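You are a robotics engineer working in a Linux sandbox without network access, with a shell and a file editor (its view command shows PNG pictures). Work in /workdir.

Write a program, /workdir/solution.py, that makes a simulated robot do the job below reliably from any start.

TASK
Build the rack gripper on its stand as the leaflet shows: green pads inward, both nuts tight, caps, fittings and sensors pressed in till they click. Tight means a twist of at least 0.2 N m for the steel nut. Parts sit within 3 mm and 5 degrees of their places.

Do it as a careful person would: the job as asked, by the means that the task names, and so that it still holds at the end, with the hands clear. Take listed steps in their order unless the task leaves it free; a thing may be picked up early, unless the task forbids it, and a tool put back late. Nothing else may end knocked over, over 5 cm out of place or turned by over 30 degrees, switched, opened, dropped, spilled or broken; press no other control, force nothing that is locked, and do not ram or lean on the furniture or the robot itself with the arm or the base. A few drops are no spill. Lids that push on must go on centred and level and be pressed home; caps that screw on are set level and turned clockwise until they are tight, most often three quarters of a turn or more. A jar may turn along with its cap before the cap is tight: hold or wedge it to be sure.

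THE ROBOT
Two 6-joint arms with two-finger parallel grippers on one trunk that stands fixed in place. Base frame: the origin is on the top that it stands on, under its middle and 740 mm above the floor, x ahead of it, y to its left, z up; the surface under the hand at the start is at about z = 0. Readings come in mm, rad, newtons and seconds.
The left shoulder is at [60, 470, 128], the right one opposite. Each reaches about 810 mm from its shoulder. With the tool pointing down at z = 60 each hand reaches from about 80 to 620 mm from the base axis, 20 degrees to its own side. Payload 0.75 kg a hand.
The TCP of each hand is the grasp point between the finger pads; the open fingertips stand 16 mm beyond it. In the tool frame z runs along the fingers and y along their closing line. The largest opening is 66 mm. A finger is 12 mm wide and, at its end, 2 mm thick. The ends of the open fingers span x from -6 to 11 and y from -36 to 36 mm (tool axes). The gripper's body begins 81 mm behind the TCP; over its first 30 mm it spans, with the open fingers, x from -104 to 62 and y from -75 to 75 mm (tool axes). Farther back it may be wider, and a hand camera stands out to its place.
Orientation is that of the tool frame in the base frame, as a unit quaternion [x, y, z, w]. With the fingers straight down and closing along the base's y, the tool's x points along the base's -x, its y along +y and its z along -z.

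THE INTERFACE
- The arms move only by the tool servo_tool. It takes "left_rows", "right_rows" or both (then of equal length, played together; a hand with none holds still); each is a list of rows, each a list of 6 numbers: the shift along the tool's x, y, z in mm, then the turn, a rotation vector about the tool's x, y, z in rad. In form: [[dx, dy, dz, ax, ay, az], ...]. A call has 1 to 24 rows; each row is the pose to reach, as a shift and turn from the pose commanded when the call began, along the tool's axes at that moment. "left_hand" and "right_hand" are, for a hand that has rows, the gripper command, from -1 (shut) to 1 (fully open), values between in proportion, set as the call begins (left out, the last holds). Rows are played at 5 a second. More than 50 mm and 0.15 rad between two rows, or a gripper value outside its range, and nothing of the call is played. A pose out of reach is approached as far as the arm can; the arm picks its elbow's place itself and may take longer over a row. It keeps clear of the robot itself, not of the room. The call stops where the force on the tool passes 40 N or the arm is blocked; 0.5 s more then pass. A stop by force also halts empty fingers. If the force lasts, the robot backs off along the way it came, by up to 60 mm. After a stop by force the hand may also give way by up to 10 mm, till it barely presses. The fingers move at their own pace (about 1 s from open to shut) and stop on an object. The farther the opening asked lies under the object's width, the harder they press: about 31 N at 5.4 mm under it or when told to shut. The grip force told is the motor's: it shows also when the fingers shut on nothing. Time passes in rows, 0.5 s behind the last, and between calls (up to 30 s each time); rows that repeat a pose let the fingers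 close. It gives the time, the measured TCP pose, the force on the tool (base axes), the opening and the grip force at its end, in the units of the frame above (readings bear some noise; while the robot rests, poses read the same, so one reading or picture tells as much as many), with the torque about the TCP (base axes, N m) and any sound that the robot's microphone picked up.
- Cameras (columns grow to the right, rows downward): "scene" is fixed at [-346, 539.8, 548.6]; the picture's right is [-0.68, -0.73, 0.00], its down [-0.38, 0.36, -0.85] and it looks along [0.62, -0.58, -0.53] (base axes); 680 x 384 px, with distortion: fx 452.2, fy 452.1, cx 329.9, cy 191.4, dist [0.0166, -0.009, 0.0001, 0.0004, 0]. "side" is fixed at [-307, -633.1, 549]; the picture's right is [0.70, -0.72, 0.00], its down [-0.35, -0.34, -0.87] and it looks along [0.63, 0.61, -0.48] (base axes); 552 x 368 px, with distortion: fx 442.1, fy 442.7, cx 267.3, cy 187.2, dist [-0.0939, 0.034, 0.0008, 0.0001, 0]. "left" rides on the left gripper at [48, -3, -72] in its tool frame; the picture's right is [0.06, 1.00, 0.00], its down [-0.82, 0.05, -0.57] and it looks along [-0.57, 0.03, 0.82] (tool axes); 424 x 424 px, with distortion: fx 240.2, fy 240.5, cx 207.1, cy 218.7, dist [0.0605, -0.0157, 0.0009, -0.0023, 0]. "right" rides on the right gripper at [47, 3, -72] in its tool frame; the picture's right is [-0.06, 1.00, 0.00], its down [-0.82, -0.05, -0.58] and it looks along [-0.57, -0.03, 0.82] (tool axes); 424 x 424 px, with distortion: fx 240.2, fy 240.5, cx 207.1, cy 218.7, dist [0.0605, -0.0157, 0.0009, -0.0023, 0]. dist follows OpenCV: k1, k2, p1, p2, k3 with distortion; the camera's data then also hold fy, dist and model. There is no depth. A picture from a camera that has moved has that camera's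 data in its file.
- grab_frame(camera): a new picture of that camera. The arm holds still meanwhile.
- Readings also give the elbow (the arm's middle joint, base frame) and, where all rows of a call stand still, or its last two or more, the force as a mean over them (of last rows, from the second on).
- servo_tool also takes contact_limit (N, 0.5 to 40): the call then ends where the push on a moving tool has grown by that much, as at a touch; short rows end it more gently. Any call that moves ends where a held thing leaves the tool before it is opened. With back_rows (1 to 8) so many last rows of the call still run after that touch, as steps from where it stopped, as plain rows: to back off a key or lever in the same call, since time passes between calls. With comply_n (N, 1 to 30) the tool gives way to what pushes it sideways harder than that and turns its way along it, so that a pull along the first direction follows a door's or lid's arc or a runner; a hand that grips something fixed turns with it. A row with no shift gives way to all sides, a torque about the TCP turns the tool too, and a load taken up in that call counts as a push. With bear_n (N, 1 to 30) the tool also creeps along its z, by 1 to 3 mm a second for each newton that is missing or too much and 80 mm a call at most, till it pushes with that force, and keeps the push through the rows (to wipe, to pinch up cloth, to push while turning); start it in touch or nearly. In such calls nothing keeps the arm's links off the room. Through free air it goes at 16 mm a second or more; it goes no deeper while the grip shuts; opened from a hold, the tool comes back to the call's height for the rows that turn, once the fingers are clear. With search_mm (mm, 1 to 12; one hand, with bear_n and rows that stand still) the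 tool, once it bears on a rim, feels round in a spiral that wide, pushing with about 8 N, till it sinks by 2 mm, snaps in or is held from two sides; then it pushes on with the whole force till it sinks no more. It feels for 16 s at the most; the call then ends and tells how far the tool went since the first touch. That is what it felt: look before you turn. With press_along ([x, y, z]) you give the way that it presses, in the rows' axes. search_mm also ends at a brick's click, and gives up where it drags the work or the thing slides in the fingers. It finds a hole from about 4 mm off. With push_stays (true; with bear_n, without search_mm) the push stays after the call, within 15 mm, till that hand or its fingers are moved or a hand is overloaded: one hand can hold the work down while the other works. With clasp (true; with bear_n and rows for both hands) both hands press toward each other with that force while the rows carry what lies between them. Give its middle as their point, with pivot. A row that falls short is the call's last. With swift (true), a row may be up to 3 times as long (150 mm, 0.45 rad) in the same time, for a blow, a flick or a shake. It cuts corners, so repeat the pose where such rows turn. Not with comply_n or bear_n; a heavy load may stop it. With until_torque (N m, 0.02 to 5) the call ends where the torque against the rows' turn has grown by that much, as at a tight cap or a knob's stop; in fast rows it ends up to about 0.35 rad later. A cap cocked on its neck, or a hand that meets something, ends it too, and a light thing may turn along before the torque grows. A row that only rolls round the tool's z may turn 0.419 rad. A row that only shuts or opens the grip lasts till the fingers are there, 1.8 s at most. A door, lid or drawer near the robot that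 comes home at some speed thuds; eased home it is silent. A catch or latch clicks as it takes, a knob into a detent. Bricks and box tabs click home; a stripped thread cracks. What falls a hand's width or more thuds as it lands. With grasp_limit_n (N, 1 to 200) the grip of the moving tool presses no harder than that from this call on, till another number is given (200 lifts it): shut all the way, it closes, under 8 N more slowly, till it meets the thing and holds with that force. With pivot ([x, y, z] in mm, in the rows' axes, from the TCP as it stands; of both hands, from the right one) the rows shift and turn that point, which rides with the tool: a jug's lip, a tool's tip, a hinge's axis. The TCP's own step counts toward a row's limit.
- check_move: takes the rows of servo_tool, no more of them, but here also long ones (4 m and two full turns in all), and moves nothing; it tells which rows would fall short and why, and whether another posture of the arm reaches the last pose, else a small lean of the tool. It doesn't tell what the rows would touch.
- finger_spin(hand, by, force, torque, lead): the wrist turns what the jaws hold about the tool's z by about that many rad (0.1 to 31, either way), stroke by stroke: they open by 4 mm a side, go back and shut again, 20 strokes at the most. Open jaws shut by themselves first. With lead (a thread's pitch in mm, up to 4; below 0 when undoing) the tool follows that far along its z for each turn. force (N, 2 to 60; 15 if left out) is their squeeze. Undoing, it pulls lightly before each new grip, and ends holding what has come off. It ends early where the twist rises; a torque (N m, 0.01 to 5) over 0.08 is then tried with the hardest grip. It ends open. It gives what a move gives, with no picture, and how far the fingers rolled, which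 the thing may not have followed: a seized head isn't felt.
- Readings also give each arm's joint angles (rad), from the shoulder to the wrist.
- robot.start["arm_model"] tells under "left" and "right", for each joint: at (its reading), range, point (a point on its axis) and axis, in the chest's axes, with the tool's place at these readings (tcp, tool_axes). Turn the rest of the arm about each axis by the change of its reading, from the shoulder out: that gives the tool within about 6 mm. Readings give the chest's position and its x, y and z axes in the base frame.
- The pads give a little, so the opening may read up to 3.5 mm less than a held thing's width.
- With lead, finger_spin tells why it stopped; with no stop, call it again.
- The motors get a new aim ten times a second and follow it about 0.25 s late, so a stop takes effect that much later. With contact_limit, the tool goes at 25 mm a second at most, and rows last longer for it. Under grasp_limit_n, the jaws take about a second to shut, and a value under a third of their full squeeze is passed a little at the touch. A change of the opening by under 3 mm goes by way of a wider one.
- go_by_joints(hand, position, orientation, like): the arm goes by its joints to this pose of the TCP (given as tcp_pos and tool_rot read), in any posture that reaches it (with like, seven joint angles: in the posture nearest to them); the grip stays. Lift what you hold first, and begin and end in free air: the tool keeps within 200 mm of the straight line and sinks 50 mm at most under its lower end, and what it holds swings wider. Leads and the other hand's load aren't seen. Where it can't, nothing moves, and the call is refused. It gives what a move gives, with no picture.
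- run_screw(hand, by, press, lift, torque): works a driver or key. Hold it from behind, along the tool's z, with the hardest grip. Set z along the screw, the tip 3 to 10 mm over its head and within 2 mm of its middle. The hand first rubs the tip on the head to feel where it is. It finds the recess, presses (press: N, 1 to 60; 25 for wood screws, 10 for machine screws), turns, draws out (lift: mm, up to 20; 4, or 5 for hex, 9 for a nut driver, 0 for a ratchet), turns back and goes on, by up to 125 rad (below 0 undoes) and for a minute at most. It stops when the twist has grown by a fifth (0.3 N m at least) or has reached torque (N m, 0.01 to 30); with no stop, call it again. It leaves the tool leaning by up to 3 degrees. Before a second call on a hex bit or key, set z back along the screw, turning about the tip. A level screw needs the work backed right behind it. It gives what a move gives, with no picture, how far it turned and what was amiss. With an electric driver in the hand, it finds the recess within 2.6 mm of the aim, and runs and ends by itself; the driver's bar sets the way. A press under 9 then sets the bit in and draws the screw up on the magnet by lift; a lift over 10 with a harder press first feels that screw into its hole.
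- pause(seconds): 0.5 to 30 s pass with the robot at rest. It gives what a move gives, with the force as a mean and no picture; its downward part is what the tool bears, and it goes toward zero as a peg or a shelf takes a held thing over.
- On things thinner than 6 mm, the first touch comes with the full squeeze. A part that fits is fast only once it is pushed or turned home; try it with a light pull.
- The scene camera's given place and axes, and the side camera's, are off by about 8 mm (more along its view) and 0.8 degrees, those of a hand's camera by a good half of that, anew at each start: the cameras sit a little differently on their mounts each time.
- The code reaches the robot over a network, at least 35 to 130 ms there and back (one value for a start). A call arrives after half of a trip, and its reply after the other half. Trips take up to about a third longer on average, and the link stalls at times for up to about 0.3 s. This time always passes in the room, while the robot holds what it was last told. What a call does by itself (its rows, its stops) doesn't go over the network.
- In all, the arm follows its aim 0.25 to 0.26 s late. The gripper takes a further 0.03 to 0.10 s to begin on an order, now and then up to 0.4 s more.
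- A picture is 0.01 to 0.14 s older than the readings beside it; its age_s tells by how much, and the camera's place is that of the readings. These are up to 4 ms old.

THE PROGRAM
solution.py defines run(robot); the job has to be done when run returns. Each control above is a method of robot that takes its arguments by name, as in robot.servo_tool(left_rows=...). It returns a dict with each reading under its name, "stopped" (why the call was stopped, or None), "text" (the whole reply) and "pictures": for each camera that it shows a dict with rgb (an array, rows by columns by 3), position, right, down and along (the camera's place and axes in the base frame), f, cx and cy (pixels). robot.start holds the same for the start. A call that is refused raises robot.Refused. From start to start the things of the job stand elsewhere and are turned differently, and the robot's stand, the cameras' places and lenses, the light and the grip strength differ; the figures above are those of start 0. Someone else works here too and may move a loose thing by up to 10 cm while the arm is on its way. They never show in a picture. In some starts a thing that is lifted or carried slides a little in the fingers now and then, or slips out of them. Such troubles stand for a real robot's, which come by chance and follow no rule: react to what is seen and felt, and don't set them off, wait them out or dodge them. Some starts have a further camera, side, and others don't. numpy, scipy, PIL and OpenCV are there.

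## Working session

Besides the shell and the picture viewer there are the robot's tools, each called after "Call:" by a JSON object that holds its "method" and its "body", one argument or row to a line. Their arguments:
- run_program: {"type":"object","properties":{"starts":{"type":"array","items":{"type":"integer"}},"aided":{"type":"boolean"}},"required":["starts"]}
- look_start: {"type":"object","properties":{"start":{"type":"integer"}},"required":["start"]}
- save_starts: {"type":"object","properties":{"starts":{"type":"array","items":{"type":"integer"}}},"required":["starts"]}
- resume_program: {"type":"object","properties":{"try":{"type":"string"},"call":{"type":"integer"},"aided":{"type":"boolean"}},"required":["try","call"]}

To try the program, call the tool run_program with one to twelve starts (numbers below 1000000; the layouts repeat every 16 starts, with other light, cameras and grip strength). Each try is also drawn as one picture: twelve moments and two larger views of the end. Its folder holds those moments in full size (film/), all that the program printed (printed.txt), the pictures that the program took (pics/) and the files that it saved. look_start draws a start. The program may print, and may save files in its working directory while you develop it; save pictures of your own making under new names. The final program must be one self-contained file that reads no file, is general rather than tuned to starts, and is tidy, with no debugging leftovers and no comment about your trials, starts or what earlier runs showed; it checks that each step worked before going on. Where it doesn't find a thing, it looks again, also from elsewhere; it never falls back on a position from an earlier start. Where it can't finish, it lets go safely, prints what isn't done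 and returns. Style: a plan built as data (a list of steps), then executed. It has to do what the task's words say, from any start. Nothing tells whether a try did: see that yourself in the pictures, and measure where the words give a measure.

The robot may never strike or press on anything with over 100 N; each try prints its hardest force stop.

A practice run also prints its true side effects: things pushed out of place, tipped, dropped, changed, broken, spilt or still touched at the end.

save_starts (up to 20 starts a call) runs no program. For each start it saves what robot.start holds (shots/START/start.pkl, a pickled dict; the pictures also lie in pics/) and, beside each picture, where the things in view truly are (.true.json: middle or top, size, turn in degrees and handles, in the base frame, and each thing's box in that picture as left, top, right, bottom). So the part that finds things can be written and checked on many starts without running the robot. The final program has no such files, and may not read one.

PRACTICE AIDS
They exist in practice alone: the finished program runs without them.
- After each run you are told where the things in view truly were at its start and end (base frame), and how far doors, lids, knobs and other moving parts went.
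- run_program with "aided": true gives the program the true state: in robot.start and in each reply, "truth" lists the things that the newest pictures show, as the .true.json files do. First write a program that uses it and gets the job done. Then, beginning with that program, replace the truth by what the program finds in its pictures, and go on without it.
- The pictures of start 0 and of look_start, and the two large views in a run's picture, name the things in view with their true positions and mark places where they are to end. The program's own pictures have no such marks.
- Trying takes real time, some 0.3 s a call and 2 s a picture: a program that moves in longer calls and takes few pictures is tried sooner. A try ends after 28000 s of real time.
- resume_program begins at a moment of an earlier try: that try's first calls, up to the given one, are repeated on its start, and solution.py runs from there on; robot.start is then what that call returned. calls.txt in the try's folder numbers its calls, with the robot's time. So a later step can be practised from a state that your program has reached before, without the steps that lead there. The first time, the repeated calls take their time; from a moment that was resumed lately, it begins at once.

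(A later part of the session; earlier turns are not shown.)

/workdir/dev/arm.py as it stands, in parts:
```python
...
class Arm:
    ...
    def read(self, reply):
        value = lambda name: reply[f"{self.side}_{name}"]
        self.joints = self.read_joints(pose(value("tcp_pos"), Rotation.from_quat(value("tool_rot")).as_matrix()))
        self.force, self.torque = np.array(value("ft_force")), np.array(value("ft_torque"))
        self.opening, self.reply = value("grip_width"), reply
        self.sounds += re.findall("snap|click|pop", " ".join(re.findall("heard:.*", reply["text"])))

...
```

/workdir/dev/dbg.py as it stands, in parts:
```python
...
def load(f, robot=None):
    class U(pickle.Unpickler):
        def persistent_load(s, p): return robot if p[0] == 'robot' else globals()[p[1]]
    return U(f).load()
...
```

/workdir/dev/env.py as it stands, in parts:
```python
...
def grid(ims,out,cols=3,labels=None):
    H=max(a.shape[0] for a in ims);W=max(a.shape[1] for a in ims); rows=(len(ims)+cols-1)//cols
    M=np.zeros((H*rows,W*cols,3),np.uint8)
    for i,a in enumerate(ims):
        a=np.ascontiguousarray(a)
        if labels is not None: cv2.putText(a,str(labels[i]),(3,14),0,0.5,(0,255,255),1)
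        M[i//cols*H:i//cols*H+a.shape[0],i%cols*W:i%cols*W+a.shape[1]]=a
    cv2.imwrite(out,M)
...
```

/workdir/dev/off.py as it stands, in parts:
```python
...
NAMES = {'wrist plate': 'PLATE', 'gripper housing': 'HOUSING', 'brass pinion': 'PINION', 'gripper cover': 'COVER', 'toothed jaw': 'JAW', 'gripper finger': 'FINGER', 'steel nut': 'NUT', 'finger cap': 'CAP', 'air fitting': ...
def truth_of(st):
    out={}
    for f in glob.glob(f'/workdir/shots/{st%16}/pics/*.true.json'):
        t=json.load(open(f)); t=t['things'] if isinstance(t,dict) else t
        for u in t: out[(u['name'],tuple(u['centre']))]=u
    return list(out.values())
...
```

```bash
cd /workdir/dev; cat calib.py grasp.py
```

```text
# ---------------------------------------------------------------- calibration

FINGER_CORNERS = np.array([[8.7, 0, 15.8], [-0.75, -0.1, 15.7], [8.7, 2.5, 15.8], [-0.75, 2.5, 15.7], [-17.3, 7.3, -55.3],
                           [-23.7, 6.6, -51.5], [22.9, 18.3, -39.8], [20.4, 5.6, -39.5], [28.1, 5, -48.7], [21.5, 6.2, -60.5]])
FINGER_EDGES = (([11.24, 0.03, 16.13], [-1.69, -0.12, 15.81], 0.25, 0.85, 6),
                ([1.05, -0.7, 22.5], [-17.92, 4.56, -29.82], 0.15, 0.95, 22),
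                ([-0.78, 2.68, -9.8], [-19.04, 7.77, -60.17], 0.1, 0.9, 12),
                ([9.84, 4.56, 9.7], [17.76, 22.11, -30.18], 0.05, 0.7, 14))
ARM_DOUBT = np.r_[np.radians([3, 2, 2, 3.5, 3.5, 3.5]), [4] * 3, np.radians([0.6] * 3), [4] * 3, np.radians([0.6] * 3)]
JOINT_PLAY = np.array([2.5, 4, 4, 5, 5, 5]) * 1e-3
MATCH_NOISE = spread(0.15, 0.05)


def both_fingers(points, opening):
    return [(points + (0, opening / 2, 0)) * (1, side, 1) for side in BOTH]


class Fingers:
    """The edges of the gripper's fingers, which tell where the camera sits on the hand."""

    def __init__(self, opening):
        points = np.concatenate([np.add(a, np.outer(np.linspace(t0, t1, n), np.subtract(b, a))) for a, b, t0, t1, n in FINGER_EDGES])
        tangents = np.concatenate([[np.subtract(b, a) / norm(np.subtract(b, a))] * n for a, b, _, _, n in FINGER_EDGES])
        self.points, self.tangents = np.concatenate(both_fingers(points, opening)), np.concatenate(both_fingers(tangents, 0))

    def outline(self, eye):
        return self.points, self.tangents

    def hides(self, points, eye):
        return np.zeros(len(points), bool)


class Shot(View):
    """A picture from a hand, with the fingers masked out."""

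    def __init__(self, arm, picture):
        super().__init__(picture)
        self.arm, self.joints, self.opening = arm, arm.joints.copy(), arm.opening
        self.mask_fingers()

    def mask_fingers(self):
        hidden = np.zeros(self.free.shape, np.uint8)
        for corners in both_fingers(FINGER_CORNERS, self.opening):
            cv2.fillConvexPoly(hidden, cv2.convexHull(self.pixels(carry(inverse(self.arm.mount), corners)).round().astype(np.int32)), 1)
        self.free = self.inside & (cv2.dilate(hidden, np.ones((7, 7), np.uint8)) == 0)
        self._responses = None

    def unmask(self):
        self.free, self._responses = self.inside, None

    @property
    def camera(self):
        return self.arm.tool(self.joints) @ self.arm.mount


class Thing:
    """A body whose frame is tracked: in the base frame, or in the tool frame of the arm that carries it."""

    def __init__(self, kind):
        self.kind, self.frame, self.carrier = kind, None, None


class Tracker:
    """A Kalman filter over the errors of the arms (joint offsets, base, camera mount, play) and the frames of the things."""

    def __init__(self, arms):
        self.columns, self.covariance = {}, np.zeros((0, 0))
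        self.play, self.last_joints = {arm: np.zeros(6) for arm in arms}, {arm: arm.joints for arm in arms}
        for arm in arms:
            self._start(arm, np.diag(np.r_[ARM_DOUBT, JOINT_PLAY] ** 2))

    def _start(self, owner, covariance):
        if owner not in self.columns:
            self.columns[owner] = len(self.covariance) + np.arange(len(covariance))
            self.covariance = np.pad(self.covariance, (0, len(covariance)))
        own = self.columns[owner]
        self.covariance[own], self.covariance[:, own] = 0, 0
        self.covariance[np.ix_(own, own)] = covariance

    def put(self, thing, frame, covariance, carrier=None, base=None):
        """Starts to track a thing afresh; its frame may be given from a base, whose errors it then shares."""
        thing.frame, thing.carrier = frame if base is None else base.frame @ frame, carrier
        self._start(thing, covariance)
        if base is not None:
            shared = np.eye(len(self.covariance))
            shared[np.ix_(self.columns[thing], self.columns[base])] = adjoint(inverse(frame))
            self.covariance = shared @ self.covariance @ shared.T

    def loosen(self, thing, covariance):
        self.covariance[np.ix_(self.columns[thing], self.columns[thing])] += covariance

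    def moved(self, arm):
        """Forgets as much of the play in an arm's joints as its move since the last picture calls for."""
        kept = 0.93 * np.exp(-norm((arm.joints - self.last_joints[arm]) * (1, 1, 1, 1, 1, 0.3)) / 0.5)
        offsets, play = self.columns[arm][:6], self.columns[arm][18:]
        self.covariance[play] *= kept
        self.covariance[:, play] *= kept
        self.covariance[play, play] += (1 - kept ** 2) * JOINT_PLAY ** 2
        self.covariance[offsets, offsets] += (1 - kept ** 2) * (0.15 * JOINT_PLAY) ** 2
        arm.offsets = arm.offsets - (1 - kept) * self.play[arm]
        self.play[arm], self.last_joints[arm] = kept * self.play[arm], arm.joints

    def expect(self, shot, thing):
        """The frame in which a picture should show a thing, how that depends on the errors, and its covariance."""
        arm, slopes = shot.arm, np.zeros((6, len(self.covariance)))
        if thing.carrier is arm:
            seen = inverse(arm.mount) @ thing.frame
            slopes[:, self.columns[arm][12:18]] = -adjoint(inverse(seen))
        else:
            seen, twists = inverse(shot.camera) @ thing.frame, arm.twists(shot.joints)
            slopes[:, self.columns[arm]] = -adjoint(inverse(thing.frame)) @ np.c_[twists, adjoint(arm.base), adjoint(shot.camera), twists]
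        if thing in self.columns:
            slopes[:, self.columns[thing]] = np.eye(6)
        return seen, slopes, slopes @ self.covariance @ slopes.T + MATCH_NOISE

    def learn(self, shot, thing, match):
        seen, slopes, covariance = self.expect(shot, thing)
        prior = np.linalg.inv(covariance)
        gain = self.covariance @ slopes.T @ prior
        step = gain @ difference(seen, match.frame)
        self.covariance -= gain @ (covariance - np.linalg.inv(prior + match.information)) @ gain.T
        self.covariance = (self.covariance + self.covariance.T) / 2
        for owner, columns in self.columns.items():
            own = step[columns]
            if owner in self.play:
                owner.offsets, self.play[owner] = owner.offsets + own[:6] + own[18:], self.play[owner] + own[18:]
                owner.base, owner.mount = nudge(owner.base, own[6:12]), nudge(owner.mount, own[12:18])
            else:
                owner.frame = nudge(owner.frame, own)

    def learn_mount(self, shot):
        """Finds the fingers in a picture, which tells where the camera sits; tells whether that worked."""
        fingers, shape = Thing(None), Fingers(shot.opening)
        fingers.frame, fingers.carrier = np.eye(4), shot.arm
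        guess, _, covariance = self.expect(shot, fingers)
        shot.unmask()
        starts = [guess] + [pose(6 * side * way) @ guess for way in np.eye(3) for side in BOTH]
        match = max((shot.match(shape, guess, covariance, (), start, (14, 7, 3, 2), 60) for start in starts), key=lambda m: m.score)
        if match.score > 0.62:
            self.learn(shot, fingers, match)
        shot.mask_fingers()
        return match.score > 0.62


# ---------------------------------------------------------------- choosing a grasp

HOVER = 45.0
LEANS = (0, 10, -10, 20, -20)
STEEP_LEANS = LEANS + (30, -30, 40, -40)


def grasp_frame(kind, yaw, lean):
    """The tool's frame in that of a part; a leaning tool grips higher, so that its tips come no lower."""
    rise = 5 * (np.cos(np.radians(lean)) - 1) + 7 * abs(np.sin(np.radians(lean)))
    pad = PAD * (0, 1, 1) if kind is NUT else PAD
    return pose(kind.pinch + (0, 0, rise), tool_down(yaw, lean)) @ pose(-pad)


def turned(frame, kind):
    """The frames that look the same as this one for a kind of part."""
    return [frame @ upright(0, 0, 0, yaw) for yaw in np.arange(0, 360, 360 / (kind.repeats or 24))]


def opening_for(kind, spare):
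    return min(kind.width + spare, FULL_OPENING)


def awkwardness(arm, tool, rise, opening, bodies):
    """A cost of working at a tool frame and so many mm above it; infinite if the hand cannot get there."""
    if not (arm.reaches(tool) and arm.reaches(raised(tool, rise))):
        return np.inf
    fingers = np.concatenate(both_fingers(FINGER_SKIN, opening))
    tips = clearance(swept(carry(tool, fingers[fingers[:, 2] > 0]), rise), bodies, 8)
    hand = clearance(swept(carry(tool, np.r_[fingers[fingers[:, 2] <= 0], PALM_SKIN]), rise + 20), bodies, 16)
    if tips < 0.8 or hand < 2:
        return np.inf
    q, eye, pad = arm.solve(raised(tool, rise)), carry(raised(tool, 10), arm.mount[:3, 3]), carry(tool, [PAD, PAD / 3])
    hidden = any(shape.hides(carry(inverse(frame), pad), carry(inverse(frame), eye), 4).any()
                 for shape, frame in bodies if shape is FINGER.shape)
    return 4 * hidden + 2 / tips + 12 / hand + 12 * max(0.95 - q[2], 0) + 4 * max(abs(q[5]) - 2.5, 0) + 4 * max(0.6 - q[4], 0)


class Transfer:
    """A way to carry a part: the arm, its tool in the part's frame, and the frames of the part at both ends."""

    def __init__(self, cost, arm, part, grasp, turn_at_start, end):
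        self.cost, self.arm, self.part, self.grasp, self.turn_at_start, self.end = cost, arm, part, grasp, turn_at_start, end


def transfers(bench, part, ends, rise, leans, origin=None):
    """The ways to carry a part to one of these frames, coming down there from so many mm above; the best comes first."""
    kind, bodies, ways = part.kind, bench.bodies(part), []
    origin = part.frame if origin is None else origin
    for arm in bench.arms:
        for lean in leans:
            for yaw in (0, 180) if kind in (HOUSING, JAW) else (0,):
                grasp = grasp_frame(kind, yaw, lean)
                if clearance(carry(grasp, PALM_SKIN), [(kind.shape, pose())]) < 9:
                    continue
                cost, start = min(((awkwardness(arm, frame @ grasp, 15, opening_for(kind, 16), bodies), frame)
                                   for frame in turned(origin, kind)), key=lambda way: way[0])
                if cost < np.inf:
                    more, end = min(((awkwardness(arm, frame @ grasp, rise, opening_for(kind, 8), bodies), frame)
                                     for frame in ends), key=lambda way: way[0])
                    ways.append(Transfer(cost + more + (lean / 12) ** 2, arm, part, grasp, inverse(origin) @ start, end))
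    return sorted((way for way in ways if way.cost < np.inf), key=lambda way: way.cost)


def free_spots(bench, part):
    """Frames on the table between the arms at which a part has room, the best first."""
    bodies, size = bench.bodies(part), np.hypot(*np.maximum(part.kind.shape.high, -part.kind.shape.low)[:2])
    spots = [(x, y) for x in range(110, 480, 20) for y in range(-200, 201, 20)]
    rooms = [clearance(np.array([[x, y, z] for z in (5, 30, 60, 90)]), bodies, size + 55) - size for x, y in spots]
    merits = [room - 0.3 * max(max(np.hypot(*(spot - arm.shoulder[:2])) for arm in bench.arms) - 530, 0)
              for spot, room in zip(spots, rooms)]
    chosen = []
    for index in np.argsort(merits)[::-1]:
        if rooms[index] > 14 and len(chosen) < 6 and all(norm(np.subtract(spots[index], spot)) > 45 for spot in chosen):
            chosen.append(spots[index])
    return [upright(x, y, 0, yaw) for x, y in chosen for yaw in (range(0, 360 // part.kind.repeats, 45) if part.kind.repeats else (0,))]


def relay(bench, part, ends, rise, leans):
    """The best way to carry a part to a spot on the table from which it can be carried on to one of these frames."""
    best = None
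    for spot in free_spots(bench, part):
        onward = transfers(bench, part, ends, rise, leans, spot)
        if onward and (best is None or onward[0].cost + 4.5 < best.cost):
            for way in transfers(bench, part, turned(spot, part.kind), 15, STEEP_LEANS)[:1]:
                way.cost += onward[0].cost + 2
                best = way if best is None or way.cost < best.cost else best
    return best
```

```bash
cd /workdir/dev; cat work.py
```

```text
# ---------------------------------------------------------------- picking and placing

ROLL_RANGE = 2.85
LYING = spread((1.0, 1.0, 0.2), (0.05, 0.05, 1.0))
SEATED = spread((0.5, 0.5, 0.3), (0.3, 0.3, 0.6))


class Lost(Trouble):
    """A part is not where it was thought to be."""


def downward(arm):
    return (-arm.tool()[2, :3]).tolist()


def over_part(way, height):
    return raised(way.part.frame @ way.turn_at_start @ way.grasp, height)


def hover(bench, way, doubt):
    """Brings the open hand over a part and looks at it."""
    arm, kind = way.arm, way.part.kind
    bench.travel(arm, over_part(way, kind.rim + HOVER), opening_for(kind, 16))
    shot = bench.shoot(arm)
    bench.sight_guides(shot)
    bench.tracker.loosen(way.part, doubt)
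    if not bench.sight(shot, way.part, 0.35):
        raise Lost(f"the {kind.name} is not where it was")


def take_hold(bench, way):
    """Comes down on a part from over it and shuts the fingers on it."""
    arm, part, kind = way.arm, way.part, way.part.kind
    for height in (kind.rim + 10, kind.rim + 3):
        arm.step(over_part(way, height))
    if not bench.sight(bench.shoot(arm), part, 0.35):
        raise Lost(f"the {kind.name} is not where it was")
    for height in (kind.rim - 2, kind.rim / 2, 2, 0):
        arm.step(over_part(way, height))
    say('pick miss', arm.settle(over_part(way, 0), within=(1.5, 1.3, 1.5), tries=3))
    bench.sight(bench.shoot(arm), part, 0.35)
    held = inverse(arm.tool()) @ part.frame @ way.turn_at_start
    arm.shut()
    if not kind.fits(arm.opening):
        raise Trouble(f"the {kind.name} was not gripped")
    return held


def pick(bench, way):
    arm, part = way.arm, way.part
    hover(bench, way, LYING)
    slip = difference(pose(PAD), take_hold(bench, way) @ way.grasp @ pose(PAD))
    held = nudge(pose(PAD), slip * (1, 0, 1, 0, 1, 0)) @ pose(-PAD) @ inverse(way.grasp)
    bench.tracker.put(part, held, about_pads(held, spread((0.6, 0.3, 0.8), (0.6, 1.0, 0.6))), carrier=arm)
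    arm.load = part
    arm.step(raised(arm.tool(), 30), stride=8)
    bench.sight_load(bench.shoot(arm))


class Placing:
    """Brings the part in a hand onto a seat that is given from a base."""

    def __init__(self, bench, arm, base, seat):
        self.bench, self.arm, self.part, self.base, self.seat = bench, arm, arm.load, base, seat

    def goal(self, height):
        return raised(self.base.frame @ self.seat if self.base else self.seat, height) @ inverse(self.part.frame)

    def point(self):
        return carry(self.part.frame, self.part.kind.pinch * (1, 1, 0))

    def height(self):
        return (carry(self.arm.tool(), self.point()) - carry(self.goal(0), self.point()))[2]

    def look(self):
        shot = self.bench.shoot(self.arm)
        if not self.part.kind.fits(self.arm.opening):
            raise Trouble(f"the {self.part.kind.name} is not in the hand")
        self.bench.sight_load(shot)
        if self.base and self.base.kind in (JAW, FINGER):
            self.bench.tracker.loosen(self.base, spread((1, 0.3, 0.1), (0.1, 0.3, 0.3)))
        self.bench.sight_guides(shot, self.base)

    def align(self, height):
        """Comes down to a height over the seat in steps, which keeps the joints sliding one way, and looks in between."""
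        self.bench.travel(self.arm, self.goal(height + 32))
        for attempt in range(4):
            for heights in ((18, 12), (8, 5, 2.5, 0)):
                self.look()
                for above in heights:
                    self.arm.step(self.goal(height + above), self.point())
            miss = self.arm.miss(self.goal(height), self.point())
            say('align miss', miss)
            if (miss < (1.0 + 0.3 * attempt, 4.0, 1.5)).all():
                break
            self.arm.step(self.goal(height + 28), self.point())

    def push(self, force, rows=3, **options):
        self.arm.play([self.arm.aim] * rows, bear_n=force, press_along=downward(self.arm), **options)
        say('push at', round(self.height(), 1), self.arm.miss(self.goal(0), self.point()))

    def lower(self, floor=-1.5):
        """Comes down in short steps until the part stops."""
        stalls = 0
        while stalls < 2 and self.height() > floor + 1:
            before = self.height()
            self.arm.step(self.goal(max(before - 3, floor)), self.point())
            stalls = stalls + 1 if before - self.height() < 0.8 else 0
        say('lowered to', round(self.height(), 1), self.arm.miss(self.goal(0), self.point()))

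    def astray(self):
        across, _, turned_off = self.arm.miss(self.goal(0), self.point())
        return across > 4.5 or turned_off > 4.5

    def insert(self, entry, depth, floor=-1.5, force=12):
        """Lowers the part and feels for the way in until it is less than some mm over its seat."""
        for _ in range(4):
            self.align(entry + 2)
            checkpoint(self.bench, 'aligned')
            self.lower(floor)
            for _ in range(3):
                if self.height() < depth or self.astray():
                    break
                self.push(force, search_mm=3)
            if self.height() < depth and not self.astray():
                return
            self.arm.rise(entry + 15 - self.height())
        raise Trouble(f"the {self.part.kind.name} did not go in")

    def let_go(self, doubt=SEATED, height=0.0):
        arm, part = self.arm, self.part
        arm.release(opening_for(part.kind, 8))
        arm.load = None
        self.bench.tracker.put(part, raised(self.seat, height), doubt, base=self.base)
        arm.rise(50)


def set_down(bench, arm, frame):
    placing = Placing(bench, arm, None, frame)
    bench.travel(arm, placing.goal(35))
    placing.look()
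    for height in (20, 12, 6):
        arm.step(placing.goal(height), placing.point())
    placing.lower(-3)
    placing.let_go(spread((2, 2, 0.2), (0.05, 0.05, 2)))


def fetch(bench, step):
    """Picks up a part for a step, by way of a spot between the arms if need be."""
    base, leans = bench.built[step.base], (0,) if step.kind is NUT else LEANS
    parts = [part for part in bench.loose if part.kind is step.kind]
    for _ in range(3):
        ends = turned(base.frame @ step.seat, step.kind)
        ways = [way for part in parts for way in transfers(bench, part, ends, step.entry + 8, leans)]
        relays = [] if any(way.cost < 7 for way in ways) else [relay(bench, part, ends, step.entry + 8, leans) for part in parts]
        way = min(ways + [way for way in relays if way], key=lambda way: way.cost, default=None)
        if way is None:
            break
        direct = way in ways
        say('way', direct, way.arm.side, way.cost, 'lean', tilt_of(way.grasp @ pose(rotation=DOWN)), 'yaw', yaw_of(way.end @ way.grasp @ pose(rotation=DOWN)), way.end[:3, 3])
        seat = inverse(base.frame) @ way.end
        pick(bench, way)
        if direct:
            return Placing(bench, way.arm, base, seat)
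        set_down(bench, way.arm, way.end)
    raise Trouble(f"no way was found to carry the {step.kind.name}")


def centre(bench, step):
    """Slides a jaw along its runner to its place, if it is not there."""
    jaw, base = bench.built[step.name], bench.built[step.base]
    for _ in range(4):
        way = transfers(bench, jaw, [jaw.frame], 15, LEANS)[0]
        hover(bench, way, spread((2.5, 0.3, 0.1), (0.1, 0.1, 0.5)))
        off = carry(inverse(base.frame @ step.seat), jaw.frame[:3, 3])
        say('jaw off', off, way.arm.side, way.cost); truth(bench, step)
        if abs(off[0]) < 1.3:
            return
        arm = way.arm
        held = take_hold(bench, way)
        for _ in range(5):
            seat = base.frame @ step.seat
            off = carry(inverse(seat), (arm.tool() @ held)[:3, 3])[0]
            say('  off', off)
            if abs(off) < 0.7:
                break
            arm.step(pose(-off * seat[:3, 0]) @ arm.tool())
        arm.release(opening_for(JAW, 10))
        bench.tracker.put(jaw, step.seat @ pose((off, 0, 0)), SEATED, base=base)
        arm.rise(50)


def finish(bench, step, placing, doubt=SEATED, height=0.0):
    placing.let_go(doubt, height)
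    bench.loose.remove(placing.part)
    bench.built[step.name] = placing.part
    bench.sight(bench.shoot(placing.arm), placing.part)


def mount(bench, step):
    placing = fetch(bench, step)
    placing.insert(step.entry, 3.2 if step.kind is COVER else 4.5, force=8 if step.kind is FINGER else 12)
    finish(bench, step, placing)


def press_in(bench, step):
    placing = fetch(bench, step)
    arm = placing.arm
    bench.sounds.clear()
    for _ in range(3):
        placing.align(step.entry + 2)
        checkpoint(bench, 'aligned')
        placing.push(22, search_mm=3)
        truth(bench, step)
        if not bench.sounds and placing.height() < step.entry - 2 and not placing.astray():
            placing.push(28, rows=10)
            truth(bench, step)
        if bench.sounds:
            return finish(bench, step, placing)
        arm.rise(step.entry + 15 - placing.height())
    raise Trouble(f"the {step.kind.name} did not click")


def screw_on(bench, step):
    placing = fetch(bench, step)
    placing.insert(step.entry, 7.7, 6.0, 6)
    finish(bench, step, placing, spread((0.5, 0.5, 2), 0.5), 6.0)
    tighten(bench, step, placing.arm)


def tighten(bench, step, arm):
    """Turns a nut stroke by stroke until it resists, then slowly up to its torque."""
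    nut, base, axis = bench.built[step.name], bench.built[step.base], PAD * (0, 0, 1)
    goal = lambda height: pose(carry(base.frame @ step.seat, (0, 0, height)), tool_down(yaw_of(arm.tool() @ pose(rotation=DOWN)))) @ pose(-axis)
    resists = False
    for _ in range(16):
        arm.roll(-ROLL_RANGE, opening=opening_for(NUT, 11))
        shot = bench.shoot(arm)
        bench.sight(shot, base)
        bench.tracker.loosen(nut, spread((0.1, 0.1, 1.5), 0.1))
        bench.sight(shot, nut)
        gap = carry(inverse(base.frame @ step.seat), nut.frame[:3, 3])[2]
        say('nut gap', gap)
        for height in (30, 22, 16, 12):
            arm.step(goal(max(gap, 0) + height), axis)
        say(arm.settle(goal(max(gap, 0) + 11), axis, (1.5, 2.0, 2.0), 3))
        arm.shut()
        if resists:
            stopped = not arm.roll(arm.aim[5] + 1.0, 0.045, until_torque=0.3)
        else:
            stopped = not arm.roll(ROLL_RANGE, until_torque=0.15)
        say('   M', arm.torque, 'q5', arm.joints[5], 'axis', carry(arm.tool(), axis)); truth(bench, step)
        arm.release(opening_for(NUT, 7))
        arm.rise(30)
        if stopped and resists:
            return
        resists = stopped
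    raise Trouble("the nut did not get tight")


# ---------------------------------------------------------------- the plan

class Step:
    """A part that goes on a seat of a base, which it starts to enter so many mm above, pushed home with a force."""

    def __init__(self, name, kind, base, seat, entry, action=mount):
        self.name, self.kind, self.base, self.seat, self.entry, self.action = name, kind, base, seat, entry, action


ENDS = (("left", -1), ("right", 1))
PLAN = ([Step("wrist plate", PLATE, "stand", upright(0, 0, 34), 46),
         Step("housing", HOUSING, "stand", upright(0, 0, 44, 180), 36),
         Step("pinion", PINION, "housing", upright(0, 0, 8), 8)]
        + [Step(f"{end} jaw", JAW, "housing", upright(23.5 * k, 0, 8, 90 - 90 * k), 10) for end, k in ENDS]
        + [Step("cover", COVER, "stand", upright(0, 0, 62), 18)]
        + [Step(f"{end} nut", NUT, "stand", upright(-28 * k, 0, 70), 10, screw_on) for end, k in ENDS]
        + [Step(f"{end} finger", FINGER, f"{end} jaw", upright(45, 0, 21.5), 19.5) for end, _ in ENDS]
        + [Step(f"{end} cap", CAP, f"{end} finger", upright(-8.5, 0, 10), 9.5, press_in) for end, _ in ENDS]
        + [Step(f"{end} fitting", FITTING, "housing", upright(70 * k, -42, 4), 8.5, press_in) for end, k in ENDS]
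        + [Step(f"{end} sensor", SENSOR, "housing", upright(70 * k, 42, 2), 11, press_in) for end, k in ENDS])
```

```bash
cd /workdir/dev; cat dbg.py x3.py x4.py x5.py go.sh mk.sh sh.sh env.py off.py cfg.py; python3 ../v/tab.py | head -40
```

```text
import pickle, time
np.set_printoptions(precision=2, suppress=True, linewidth=170)
def note(tag, arm=None, **kw):
    e = dict(tag=tag, **kw)
    if arm is not None: e.update(side=arm.side, q=arm.joints.copy(), aim=arm.aim.copy(), F=arm.force, M=arm.torque, opening=arm.opening, time=arm.reply['time'], text=tail(arm.reply), truth=arm.reply.get('truth'), tool=arm.tool(), n=getattr(arm.robot, 'n', 0))
    with open('log.pkl', 'ab') as f: pickle.dump(e, f)
def say(*a):
    with open('say.txt', 'a') as f: print(*a, file=f)
class Counted:
    def __init__(s, robot): s.r = robot; s.n = 0; s.start = robot.start; s.Refused = robot.Refused; s.last = robot.start
    def __getattr__(s, name):
        f = getattr(s.r, name)
        def call(**kw):
            s.n += 1; rep = f(**kw)
            if 'time' in rep: s.last = rep
            if 'heard' in rep['text']: say('      HEARD', s.n, name, re.findall('heard.*', rep['text']))
            if 'truth' in rep: s.truth = rep['truth']
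            return rep
        return call
NAMES = {'wrist plate': 'PLATE', 'gripper housing': 'HOUSING', 'brass pinion': 'PINION', 'gripper cover': 'COVER', 'toothed jaw': 'JAW', 'gripper finger': 'FINGER', 'steel nut': 'NUT', 'finger cap': 'CAP', 'air fitting': 'FITTING', 'jaw sensor': 'SENSOR'}
def consts(): return {k: v for k, v in globals().items() if k.isupper() and isinstance(v, (Kind, Shape))}
def dump(obj, f):
    table = {id(v): k for k, v in consts().items()}
    class P(pickle.Pickler):
        def persistent_id(s, o):
            if isinstance(o, Counted): return ('robot',)
            if isinstance(o, type) and o.__name__ in globals() and globals()[o.__name__] is o: return ('name', o.__name__)
            if id(o) in table: return ('name', table[id(o)])
    P(f).dump(obj)
def load(f, robot=None):
    class U(pickle.Unpickler):
        def persistent_load(s, p): return robot if p[0] == 'robot' else globals()[p[1]]
    return U(f).load()
def checkpoint(bench, name):
    with open(f'cp_{bench.robot.n}.pkl', 'wb') as f: dump((bench.robot.n, bench), f)
    say('== checkpoint', name, 'call', bench.robot.n, 'time', bench.robot.last['time'])
def restore(robot, path):
    n, bench = load(open(path, 'rb'), robot); robot.n = n
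    for a in bench.arms:
        if not hasattr(bench, 'sounds'): bench.sounds = []
        a.sounds = bench.sounds; a.adrift = getattr(a, 'adrift', False)
    return bench
def tail(reply): return ' | '.join(l for l in reply['text'].split('\n') if not l.startswith(('left_', 'right_', 'chest', 'time', 'truth', 'left joints', 'right joints')))[:500]
_play = Arm.play
def play(self, rows, opening=None, **o):
    q0, a0 = self.joints.copy(), self.aim.copy(); ok = _play(self, rows, opening, **o)
    o = {k: v for k, v in o.items() if 'rows' not in k}
    note('play', self, q0=q0, aim0=a0, rows=np.array(rows), options=o, ok=ok)
    say(f' {self.robot.n} {self.side[0]} rows {len(rows)}', '' if opening is None else f'open {opening:.0f}', {k: v for k, v in o.items() if k != 'press_along'} or '', 'pad', np.round(carry(self.tool(), PAD), 1), 'lag', np.round((self.joints - self.aim) * 1e3).astype(int), 'F', self.force, f'w {self.opening}', tail(self.reply))
    return ok
Arm.play = play
_picture = Arm.picture
def picture(self):
    pic = _picture(self); self.robot.pic = pic; note('pic', self, pic=pic, mount=self.mount, truth2=getattr(self.robot, 'truth', None)); return pic
Arm.picture = picture
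_find = Bench.find
def find(self, shot, thing, slack=0.0):
    seen = self.tracker.expect(shot, thing)[0]; m = _find(self, shot, thing, slack); d = difference(seen, m.frame)
    scr = self.screens(shot, thing)
    note('match', n=self.robot.n, kind=thing.kind.name, frame=m.frame, seen=seen, score=m.score, count=m.count, held=thing.carrier is not None, pixels=shot.edges(thing.kind.shape, m.frame, scr)[1].astype(np.float32), screens=[([k for k, v in consts().items() if getattr(v, 'shape', v) is s][0], f, g) for s, f, g in scr], free=np.packbits(shot.free))
    if m.count: say(f'   {self.robot.n} see {thing.kind.name}{" held" if thing.carrier else ""}{" wide" * (np.ndim(slack) > 0)} {m.score:.2f} n{m.count}', np.round(d[:3], 1), np.round(np.degrees(d[3:]), 1))
    return m
Bench.find = find
PARK = {"left": pose((230, 420, 290), tool_down(-20)), "right": pose((230, -420, 290), tool_down(20))}
LOOKOUTS = {"left": ((280, 80, 280, 0, 0), (420, 200, 280, 0, 0), (390, 170, 260, -125, 0), (130, 190, 290, -160, 0), (280, 230, 280, -80, 10), (150, 210, 290, 0, 0), (290, 330, 290, 20, 0)),
            "right": ((290, -70, 280, 0, 0), (400, -200, 290, 0, 0), (470, -370, 290, 0, 10), (380, -130, 260, 120, 0), (110, -180, 290, 170, 0), (250, -150, 280, 70, 10), (170, -220, 290, 0, 0), (280, -370, 290, 0, 0))}
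def run(robot):
    arms = {s: Arm(robot, s) for s in ('left', 'right')}
    note('start', start=robot.start)
    a = arms['right']; a.play(a.rows([a.solve(PARK['right'])]))
    for side, a in arms.items():
        for x, y, z, yaw, lean in LOOKOUTS[side]:
            T = pose((x, y, z), tool_down(yaw, lean)); q = a.solve(T)
            ok = a.play(a.rows([q]) + [q]); pic = a.picture(); note('survey', a, pic=pic)
            if not ok or not a.reaches(T): print('not ok', side, x, y, q, a.reply['text'][-300:])
        a.play(a.rows([a.solve(PARK[side])]))
    for cam in ('scene', 'side'):
        if cam in robot.start['pictures']: note(cam, pic=robot.grab_frame(camera=cam)['pictures'][cam])
    print(a.reply['time'])
LOOKOUTS = {"left": ((280, 80, 280, 0, 0), (390, 170, 260, -125, 0), (280, 230, 280, -80, 10), (260, 60, 170, 10, 0), (330, 140, 160, -100, 0), (400, 60, 170, -175, -10)),
            "right": ((290, -70, 280, 0, 0), (380, -130, 260, 120, 0), (250, -150, 280, 70, 10), (250, -20, 170, 30, 10), (330, -70, 160, 100, 0), (380, -30, 170, 160, -10))}
def find_stand(shot):
    back = inverse(shot.camera)
    starts = sorted((shot.slide(STAND.shape, back @ upright(x, y, 0, yaw), 28) for x in range(220, 441, 55) for y in range(-110, 131, 60) for yaw in (82, 86, 90, 94, 98)), key=lambda s: -s[0])
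    return max((shot.match(STAND.shape, s[1], spread(15, 4), reaches=(8, 4, 2, 2)) for s in starts[:4]), key=lambda m: m.score * min(m.count, 200))
def aided_start(robot):
    b = Bench(robot)
    for t in robot.start['truth']['things'] if isinstance(robot.start['truth'], dict) else robot.start['truth']:
        p = Thing(globals()[NAMES[t['name']]]); b.tracker.put(p, upright(*t['centre'][:2], 0, t['yaw']), spread((3, 3, .2), (.05, .05, 2))); b.loose.append(p)
    say(len(b.loose))
    for a in b.arms:
        for x, y, z, yaw, lean in LOOKOUTS[a.side]:
            b.travel(a, pose((x, y, z), tool_down(yaw, lean))); sh = b.shoot(a)
            if 'stand' not in b.built:
                W = sh.camera @ find_stand(sh).frame; b.set_stand(upright(W[0, 3], W[1, 3], 0, yaw_of(W)))
            b.sight(sh, b.built['stand'])
            for p in b.loose:
                if p.kind.width > 30: b.sight(sh, p, .5)
        say(a.side, np.degrees(a.offsets), b.built['stand'].frame[:3, 3])
    checkpoint(b, 'cal')
    return b
def reseed(b, kind):
    b.robot.grab_frame(camera='scene'); ts = b.robot.truth; ts = ts['things'] if isinstance(ts, dict) else ts
    for t in ts:
        if NAMES.get(t['name']) and globals()[NAMES[t['name']]] is kind and t['centre'][2] < 45:
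            mine = [p for p in b.loose if p.kind is kind]
            if min(norm(p.frame[:2, 3] - t['centre'][:2]) for p in mine) > 5:
                others = [u['centre'][:2] for u in ts if u['name'] == t['name']]
                p = max(mine, key=lambda p: min(norm(p.frame[:2, 3] - o) for o in others))
                b.tracker.put(p, upright(*t['centre'][:2], 0, t['yaw']), spread((3, 3, .2), (.05, .05, 2))); say('reseed', t)
def run(robot):
    robot = Counted(robot)
    b = restore(robot, RESUME) if RESUME else aided_start(robot)
    for step in PLAN[:UPTO]:
        if step.name not in b.built:
            say('#####', step.name)
            try: step.action(b, step)
            except Lost: reseed(b, step.kind); step.action(b, step)
            truth(b, step); checkpoint(b, step.name)

def truth(b, step):
    if 'truth' not in b.robot.start: return
    b.robot.grab_frame(camera='scene'); back = inverse(b.built['housing' if 'housing' in b.built else 'stand'].frame)
    say('   TRUTH', [(np.round(carry(back, t['centre']), 1).tolist(), t['yaw'], t['tilt'], t['foot_top_z']) for t in b.robot.truth if NAMES.get(t['name']) and globals()[NAMES[t['name']]] is step.kind and t['centre'][2] > 36 + 8 * (step.kind is FINGER)])
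def run(robot):
    robot = Counted(robot); b = restore(robot, RESUME)
    for step in PLAN[:UPTO]:
        if step.name in b.built: continue
        say('#####', step.name)
        try: step.action(b, step)
        except Lost: reseed(b, step.kind); step.action(b, step)
        truth(b, step); checkpoint(b, step.name)
#!/bin/sh
# go.sh RESUME UPTO [extra modules]
cd /workdir/dev; r=$1; u=$2; shift; shift
if [ "$r" = - ]; then echo "RESUME=None; UPTO=$u" > cfg.py; else echo "RESUME='/workdir/runs/$r'; UPTO=$u" > cfg.py; fi
./mk.sh core shape view parts arm calib room bench grasp work dbg cfg x4 "$@"
#!/bin/sh
cd /workdir/dev; out=/workdir/solution.py; : > $out
for f in "$@"; do cat $f.py >> $out; done; python3 -m py_compile $out && wc -l $out
#!/bin/sh
# sh.sh run [from-pattern] : compact log without plain moves
f=$(ls -d /workdir/runs/$1* | head -1)/say.txt
sed -n "/${2:-.}/,\$p" $f | sed "s/stops so far: [0-9]*, the hardest at [0-9]* N//" | grep -v "rows [0-9]*   pad .* w [0-9.]* $" | sed 's/ lag \[[^]]*\]//; s/the commanded pose is now the measured one//; s/the [a-z]* tool went since the first touch/went/; s/stopped in row [0-9]* ([a-z]* hand)//' | cut -c1-${3:-210}
import re, os, pickle, time, json, glob, sys
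os.environ.setdefault('OPENBLAS_NUM_THREADS','1')
for _f in ('core','shape','view','parts','arm','calib','room','bench','grasp','work'): exec(open(f'/workdir/dev/{_f}.py').read())
np.set_printoptions(precision=2,suppress=True,linewidth=170)
def campose(p):
    R=np.array([p['right'],p['down'],p['along']],float).T; u,s,vt=np.linalg.svd(R); return pose(p['position'],u@vt)
def roughmask(v,side,g=8):
    m=np.zeros(v.free.shape,np.uint8)
    a={'left':[[(128,165),(132,200),(30,424),(0,424),(0,200)],[(283,172),(279,206),(360,424),(424,424),(424,216)]],
       'right':[[(120,160),(125,192),(25,424),(0,424),(0,198)],[(290,152),(286,194),(375,424),(424,424),(424,200)]]}[side]
    for q in a: cv2.fillPoly(m,[np.array(q)],1)
    v.free&=cv2.dilate(m,np.ones((2*g+1,2*g+1),np.uint8))==0
def draw(v,items,sc=2,flip=True):
    a=cv2.resize(np.clip(v.rgb,0,255).astype(np.uint8)[:,:,::-1],None,fx=sc,fy=sc,interpolation=cv2.INTER_CUBIC)
    for k,it in enumerate(items):
        _,uv,n=v.edges(*it)
        for u in uv: cv2.circle(a,tuple(np.round((u+0.5)*sc-0.5).astype(int)),1 if sc>=2 else 0,[(0,255,0),(255,0,255),(0,255,255),(0,0,255),(255,255,0)][k%5],-1)
    return np.ascontiguousarray(a[::-1,::-1]) if flip else a
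def grid(ims,out,cols=3,labels=None):
    H=max(a.shape[0] for a in ims);W=max(a.shape[1] for a in ims); rows=(len(ims)+cols-1)//cols
    M=np.zeros((H*rows,W*cols,3),np.uint8)
    for i,a in enumerate(ims):
        a=np.ascontiguousarray(a)
        if labels is not None: cv2.putText(a,str(labels[i]),(3,14),0,0.5,(0,255,255),1)
        M[i//cols*H:i//cols*H+a.shape[0],i%cols*W:i%cols*W+a.shape[1]]=a
    cv2.imwrite(out,M)
def readlog(path):
    out=[]
    with open(path,'rb') as f:
        while True:
            try: out.append(pickle.load(f))
            except EOFError: return out
def loadcp(path):
    class U(pickle.Unpickler):
        def persistent_load(s, p): return None if p[0] == 'robot' else globals()[p[1]]
        def find_class(s, m, n): return globals()[n] if n in globals() and m.startswith('<') else super().find_class(m, n)
    return U(open('/workdir/runs/'+path,'rb')).load()[1]
exec(open('/workdir/dev/env.py').read())
NAMES = {'wrist plate': 'PLATE', 'gripper housing': 'HOUSING', 'brass pinion': 'PINION', 'gripper cover': 'COVER', 'toothed jaw': 'JAW', 'gripper finger': 'FINGER', 'steel nut': 'NUT', 'finger cap': 'CAP', 'air fitting': 'FITTING', 'jaw sensor': 'SENSOR'}
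def truth_of(st):
    out={}
    for f in glob.glob(f'/workdir/shots/{st%16}/pics/*.true.json'):
        t=json.load(open(f)); t=t['things'] if isinstance(t,dict) else t
        for u in t: out[(u['name'],tuple(u['centre']))]=u
    return list(out.values())
class Fake:
    def __init__(s,start): s.start=start
def find_stand(shot):
    back = inverse(shot.camera)
    starts = sorted((shot.slide(STAND.shape, back @ upright(x, y, 0, yaw), 28) for x in range(220, 441, 55) for y in range(-110, 131, 60) for yaw in (82, 86, 90, 94, 98)), key=lambda s: -s[0])
    return max((shot.match(STAND.shape, s[1], spread(15, 4), reaches=(8, 4, 2, 2)) for s in starts[:4]), key=lambda m: m.score * min(m.count, 200))
def replay(st):
    L=readlog(f'/workdir/runs/007_start{st}/log.pkl'); b=Bench(Fake(L[0]['start'])); shots=[]
    for e in L:
        if e['tag']!='survey': continue
        a=b.arms[e['side']=='right']; a.joints=e['q']; a.opening=66; a.picture=lambda: e['pic']
        sh=b.shoot(a)
        if 'stand' not in b.built:
            W = sh.camera @ find_stand(sh).frame; b.set_stand(upright(W[0, 3], W[1, 3], 0, yaw_of(W)))
        b.sight(sh,b.built['stand']); shots.append(sh); del a.picture
    return b,shots
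RESUME='/workdir/runs/022_start0/cp_862.pkl'; UPTO=16
0 0
   
1 0
   
2 0
   
3 0
   
4 0
   
5 0
   
6 0
   
7 0
   
8 0
   
9 0
   
10 0
   
11 0
   
12 0
   
13 0
   
14 0
   
15 0
   
set()
```

```bash
cd /workdir/dev; cat ../v/tab.py; ls ../shots | head -20; ls ../shots/0 ../shots/0/pics; cat id2.py | head -50; cat > t1.py <<'E'
exec(open('/workdir/dev/off.py').read())
for st in range(16):
    T=truth_of(st)
    print(st, len(T), ' '.join(f"{NAMES.get(t['name'],t['name'])[:4]}({t['centre'][0]:.0f},{t['centre'][1]:.0f})" for t in T))
E
python3 t1.py
```

```text
import json,glob
for i in range(16):
    th={}
    for f in glob.glob(f'shots/{i}/pics/*.true.json'):
        for t in json.load(open(f))['things']:
            th[(t['name'],tuple(t['centre']))]=t
    print(i,len(th))
    print('   '+'; '.join(f"{k[0].split()[-1]} {int(k[1][0])},{int(k[1][1])},{int(t['yaw'])}"+(f" T{t['tilt']}" if t['tilt'] else '') for k,t in sorted(th.items())))
    keys=set()
    for t in th.values(): keys|=set(t)
print(keys)
0
1
10
11
12
13
14
15
2
3
4
5
6
7
8
9
../shots/0:
pics
start.pkl

../shots/0/pics:
000_left.json
000_left.png
000_left.true.json
000_right.json
000_right.png
000_right.true.json
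000_scene.json
000_scene.png
000_scene.true.json
000_side.json
000_side.png
000_side.true.json
exec(open('/workdir/dev/env.py').read())
from scipy.optimize import least_squares
def fit(build,dims,free,es,W,reaches=(6,4,3,2,1.5,1.5),step=1.5,camsd=(0.8,0.15),zfree=True,mask=True,coarse=True):
    vs=[]
    for e in es:
        v=View(e['pic']); 
        if mask: roughmask(v,e['side'],2)
        vs.append(v)
    dims=dict(dims); d0=dict(dims); Cs=[e['C'].copy() for e in es]; C0=[c.copy() for c in Cs]
    if coarse:
        sh=Shape(*build(dims),step=step); best=None
        for y in (-3,0,3):
            r=[v.slide(sh,inverse(C)@W@upright(0,0,0,y),25) for v,C in zip(vs,Cs)]
            if best is None or sum(a[0] for a in r)>best[0]: best=(sum(a[0] for a in r),y,r)
        P=[]
        for (s,f),C in zip(best[2],Cs):
            mid=np.array([0,0,sh.high[2]*.7]); d=carry(C@f,mid)-C[:3,3]; P.append(C[:3,3]+d*(mid[2]-C[2,3])/d[2])
        p=np.median(P,axis=0); W=upright(p[0],p[1],0,yaw_of(W)+best[1])
    for r in reaches:
        base=Shape(*build(dims),step=step); obs=[]
        for v,C in zip(vs,Cs):
            T=inverse(C)@W; allp,_=base.outline(inverse(T)[:3,3]); p,uv,n=v.edges(base,T)
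            idx=[np.argmin(np.abs(allp-q).sum(1)) for q in p]
            o,s=v.candidates(uv,n,r,3); k=np.argmax(s*np.exp(-.5*(o/(.6*r))**2),1); i=np.arange(len(k))
            obs.append((idx,uv+o[i,k][:,None]*n,n,s[i,k]))
        nf=len(free)
        def res(x):
            d=dict(dims); d.update({k:dims[k]+x[j] for j,k in enumerate(free)}); sh=Shape(*build(d),step=step,like=base); out=[]
            W1=W@upright(*x[nf:nf+4])
            for j,(v,C,(i,q,n,w)) in enumerate(zip(vs,Cs,obs)):
                C1=nudge(C,x[nf+4+6*j:][:6]); T=inverse(C1)@W1; P,_=sh.outline(inverse(T)[:3,3]); out.append(((v.pixels(carry(T,P[i]))-q)*n).sum(1)*w)
                out.append(difference(C0[j],C1)/np.r_[[camsd[0]]*3,[np.radians(camsd[1])]*3]*.5)
            out.append([0.1*(d[k]-d0[k]) for k in free]); out.append([W1[2,3]*(.3 if zfree else 30),x[nf+3]*.01])
            return np.concatenate(out)
        sol=least_squares(res,np.zeros(nf+4+6*len(Cs)),loss='cauchy',f_scale=0.15*r+0.1,max_nfev=6,x_scale='jac')
        for j,k in enumerate(free): dims[k]+=sol.x[j]
        W=W@upright(*sol.x[nf:nf+4]); Cs=[nudge(C,sol.x[nf+4+6*j:][:6]) for j,C in enumerate(Cs)]
    print('res',np.median(np.abs(sol.fun[sol.fun!=0])).round(3),W[:3,3],yaw_of(W).round(1),{k:round(float(dims[k]),2) for k in free})
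    sh=Shape(*build(dims),step=step*1.5); ims=[]
    for v,C in zip(vs,Cs):
        T=inverse(C)@W; _,uv,_=v.edges(sh,T); ext=(uv.max(0)-uv.min(0)).max()+24; sc=int(np.clip(600//ext,2,6))
        a=draw(v,[(sh,T)],sc,False); lo=np.maximum(uv.min(0)-12,0).astype(int)*sc; hi=(uv.max(0)+12).astype(int)*sc
        ims.append(np.ascontiguousarray(a[lo[1]:hi[1],lo[0]:hi[0]][::-1,::-1]))
    return dims,W,ims
0 16 PLAT(326,291) HOUS(148,258) PINI(415,123) COVE(449,315) JAW(52,-212) FING(413,-223) JAW(527,-286) FING(286,-163) NUT(263,-384) CAP(443,17) FITT(118,107) SENS(136,-38) NUT(182,-135) CAP(127,-114) FITT(310,-267) SENS(398,-329)
1 16 PLAT(302,368) HOUS(140,273) PINI(539,-247) COVE(389,223) JAW(176,41) FING(445,-158) JAW(230,-183) FING(105,-277) NUT(98,-40) CAP(458,0) FITT(387,-281) SENS(415,-94) NUT(437,-428) CAP(428,-284) FITT(430,54) SENS(303,-414)
2 16 PLAT(474,345) HOUS(339,365) PINI(294,-299) COVE(147,150) JAW(198,-138) FING(421,-94) JAW(280,-170) FING(504,-366) NUT(347,-429) CAP(71,-173) FITT(426,-146) SENS(344,-305) NUT(619,-238) CAP(214,-402) FITT(483,-258) SENS(384,-357)
3 16 PLAT(452,205) HOUS(273,263) PINI(80,-139) COVE(422,343) JAW(218,-92) FING(344,-486) JAW(324,-217) FING(455,-349) NUT(160,-336) CAP(296,121) FITT(487,-181) SENS(508,6) NUT(384,-362) CAP(254,31) FITT(230,-236) SENS(307,-381)
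4 16 PLAT(431,164) HOUS(108,278) PINI(421,-182) COVE(311,202) JAW(170,-214) FING(425,-19) JAW(296,-249) FING(449,-354) NUT(273,-437) CAP(184,-9) FITT(553,-346) SENS(411,-129) NUT(137,-348) CAP(413,-288) FITT(395,199) SENS(481,-297)
5 16 PLAT(438,96) HOUS(259,330) PINI(165,-51) COVE(420,228) JAW(110,-76) FING(542,-176) JAW(488,-334) FING(377,-386) NUT(146,-288) CAP(234,-111) FITT(290,-120) SENS(411,-240) NUT(620,-187) CAP(256,-316) FITT(181,43) SENS(306,-255)
6 16 PLAT(374,110) HOUS(37,307) PINI(166,9) COVE(289,364) JAW(336,-311) FING(234,-267) JAW(231,-146) FING(229,-387) NUT(134,-344) CAP(368,-53) FITT(363,22) SENS(453,-253) NUT(123,-229) CAP(406,-195) FITT(67,39) SENS(568,-257)
7 16 PLAT(378,239) HOUS(233,186) PINI(270,-156) COVE(398,318) JAW(570,-263) FING(343,-179) JAW(263,-391) FING(458,-431) NUT(299,-278) CAP(676,-279) FITT(495,-36) SENS(139,-208) NUT(506,-342) CAP(261,-218) FITT(396,-393) SENS(477,-129)
8 16 PLAT(405,176) HOUS(169,254) PINI(337,-251) COVE(490,299) JAW(180,27) FING(168,-112) JAW(395,-456) FING(511,-489) NUT(267,-233) CAP(516,66) FITT(116,-213) SENS(605,-319) NUT(168,-330) CAP(672,-326) FITT(477,61) SENS(529,-300)
9 16 PLAT(359,252) HOUS(122,249) PINI(311,-101) COVE(392,368) JAW(233,-372) FING(190,-84) JAW(107,-221) FING(407,-360) NUT(267,-116) CAP(200,-282) FITT(436,-103) SENS(428,-203) NUT(162,-380) CAP(276,186) FITT(412,86) SENS(365,-291)
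10 16 PLAT(230,243) HOUS(35,160) PINI(481,-213) COVE(272,391) JAW(-13,-99) FING(233,-150) JAW(320,-416) FING(135,-203) NUT(456,-264) CAP(366,10) FITT(414,-199) SENS(358,110) NUT(43,-281) CAP(459,-310) FITT(98,-140) SENS(314,-275)
11 16 PLAT(430,229) HOUS(200,293) PINI(174,-52) COVE(419,343) JAW(492,-382) FING(421,-15) JAW(592,-264) FING(431,127) NUT(207,-327) CAP(201,165) FITT(430,-79) SENS(408,-327) NUT(214,2) CAP(285,-145) FITT(118,-239) SENS(271,-221)
12 16 PLAT(345,173) HOUS(152,208) PINI(601,-342) COVE(446,160) JAW(210,-219) FING(277,-341) JAW(78,-286) FING(483,-320) NUT(307,-413) CAP(310,-154) FITT(353,-211) SENS(278,-117) NUT(512,-152) CAP(248,-76) FITT(456,102) SENS(481,-16)
13 16 PLAT(353,353) HOUS(280,212) PINI(302,-321) COVE(475,-30) JAW(313,-464) FING(488,-334) JAW(286,-230) FING(520,-262) NUT(133,-308) CAP(422,-311) FITT(478,-17) SENS(518,-440) NUT(220,-304) CAP(405,-432) FITT(264,-108) SENS(177,-150)
14 16 PLAT(415,220) HOUS(156,287) PINI(113,-58) COVE(365,421) JAW(256,-240) FING(367,-297) JAW(44,-120) FING(430,-177) NUT(46,-330) CAP(402,-55) FITT(273,-151) SENS(483,-204) NUT(444,-261) CAP(527,-249) FITT(338,-390) SENS(408,-363)
15 16 PLAT(123,31) HOUS(165,300) PINI(174,-260) COVE(399,156) JAW(49,-125) FING(617,-394) JAW(340,-197) FING(452,-340) NUT(396,-406) CAP(470,-103) FITT(87,-334) SENS(307,149) NUT(236,-176) CAP(594,-352) FITT(536,-301) SENS(258,-334)
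```

```bash
cd /workdir/dev; cat > t3.py <<'E'
exec(open('/workdir/dev/env.py').read())
S,st=pickle.load(open('/workdir/v/sur3.pkl','rb'))
print(len(S), S[0].keys(), S[0]['rgb'].dtype)
grid([np.clip(s['rgb'],0,255).astype(np.uint8)[::-1,::-1,::-1] for s in S],'/workdir/v/o.png',4,list(range(len(S))))
E
python3 t3.py
```

```text
15 dict_keys(['rgb', 'free', 'C', 'focus', 'centre']) uint8
```

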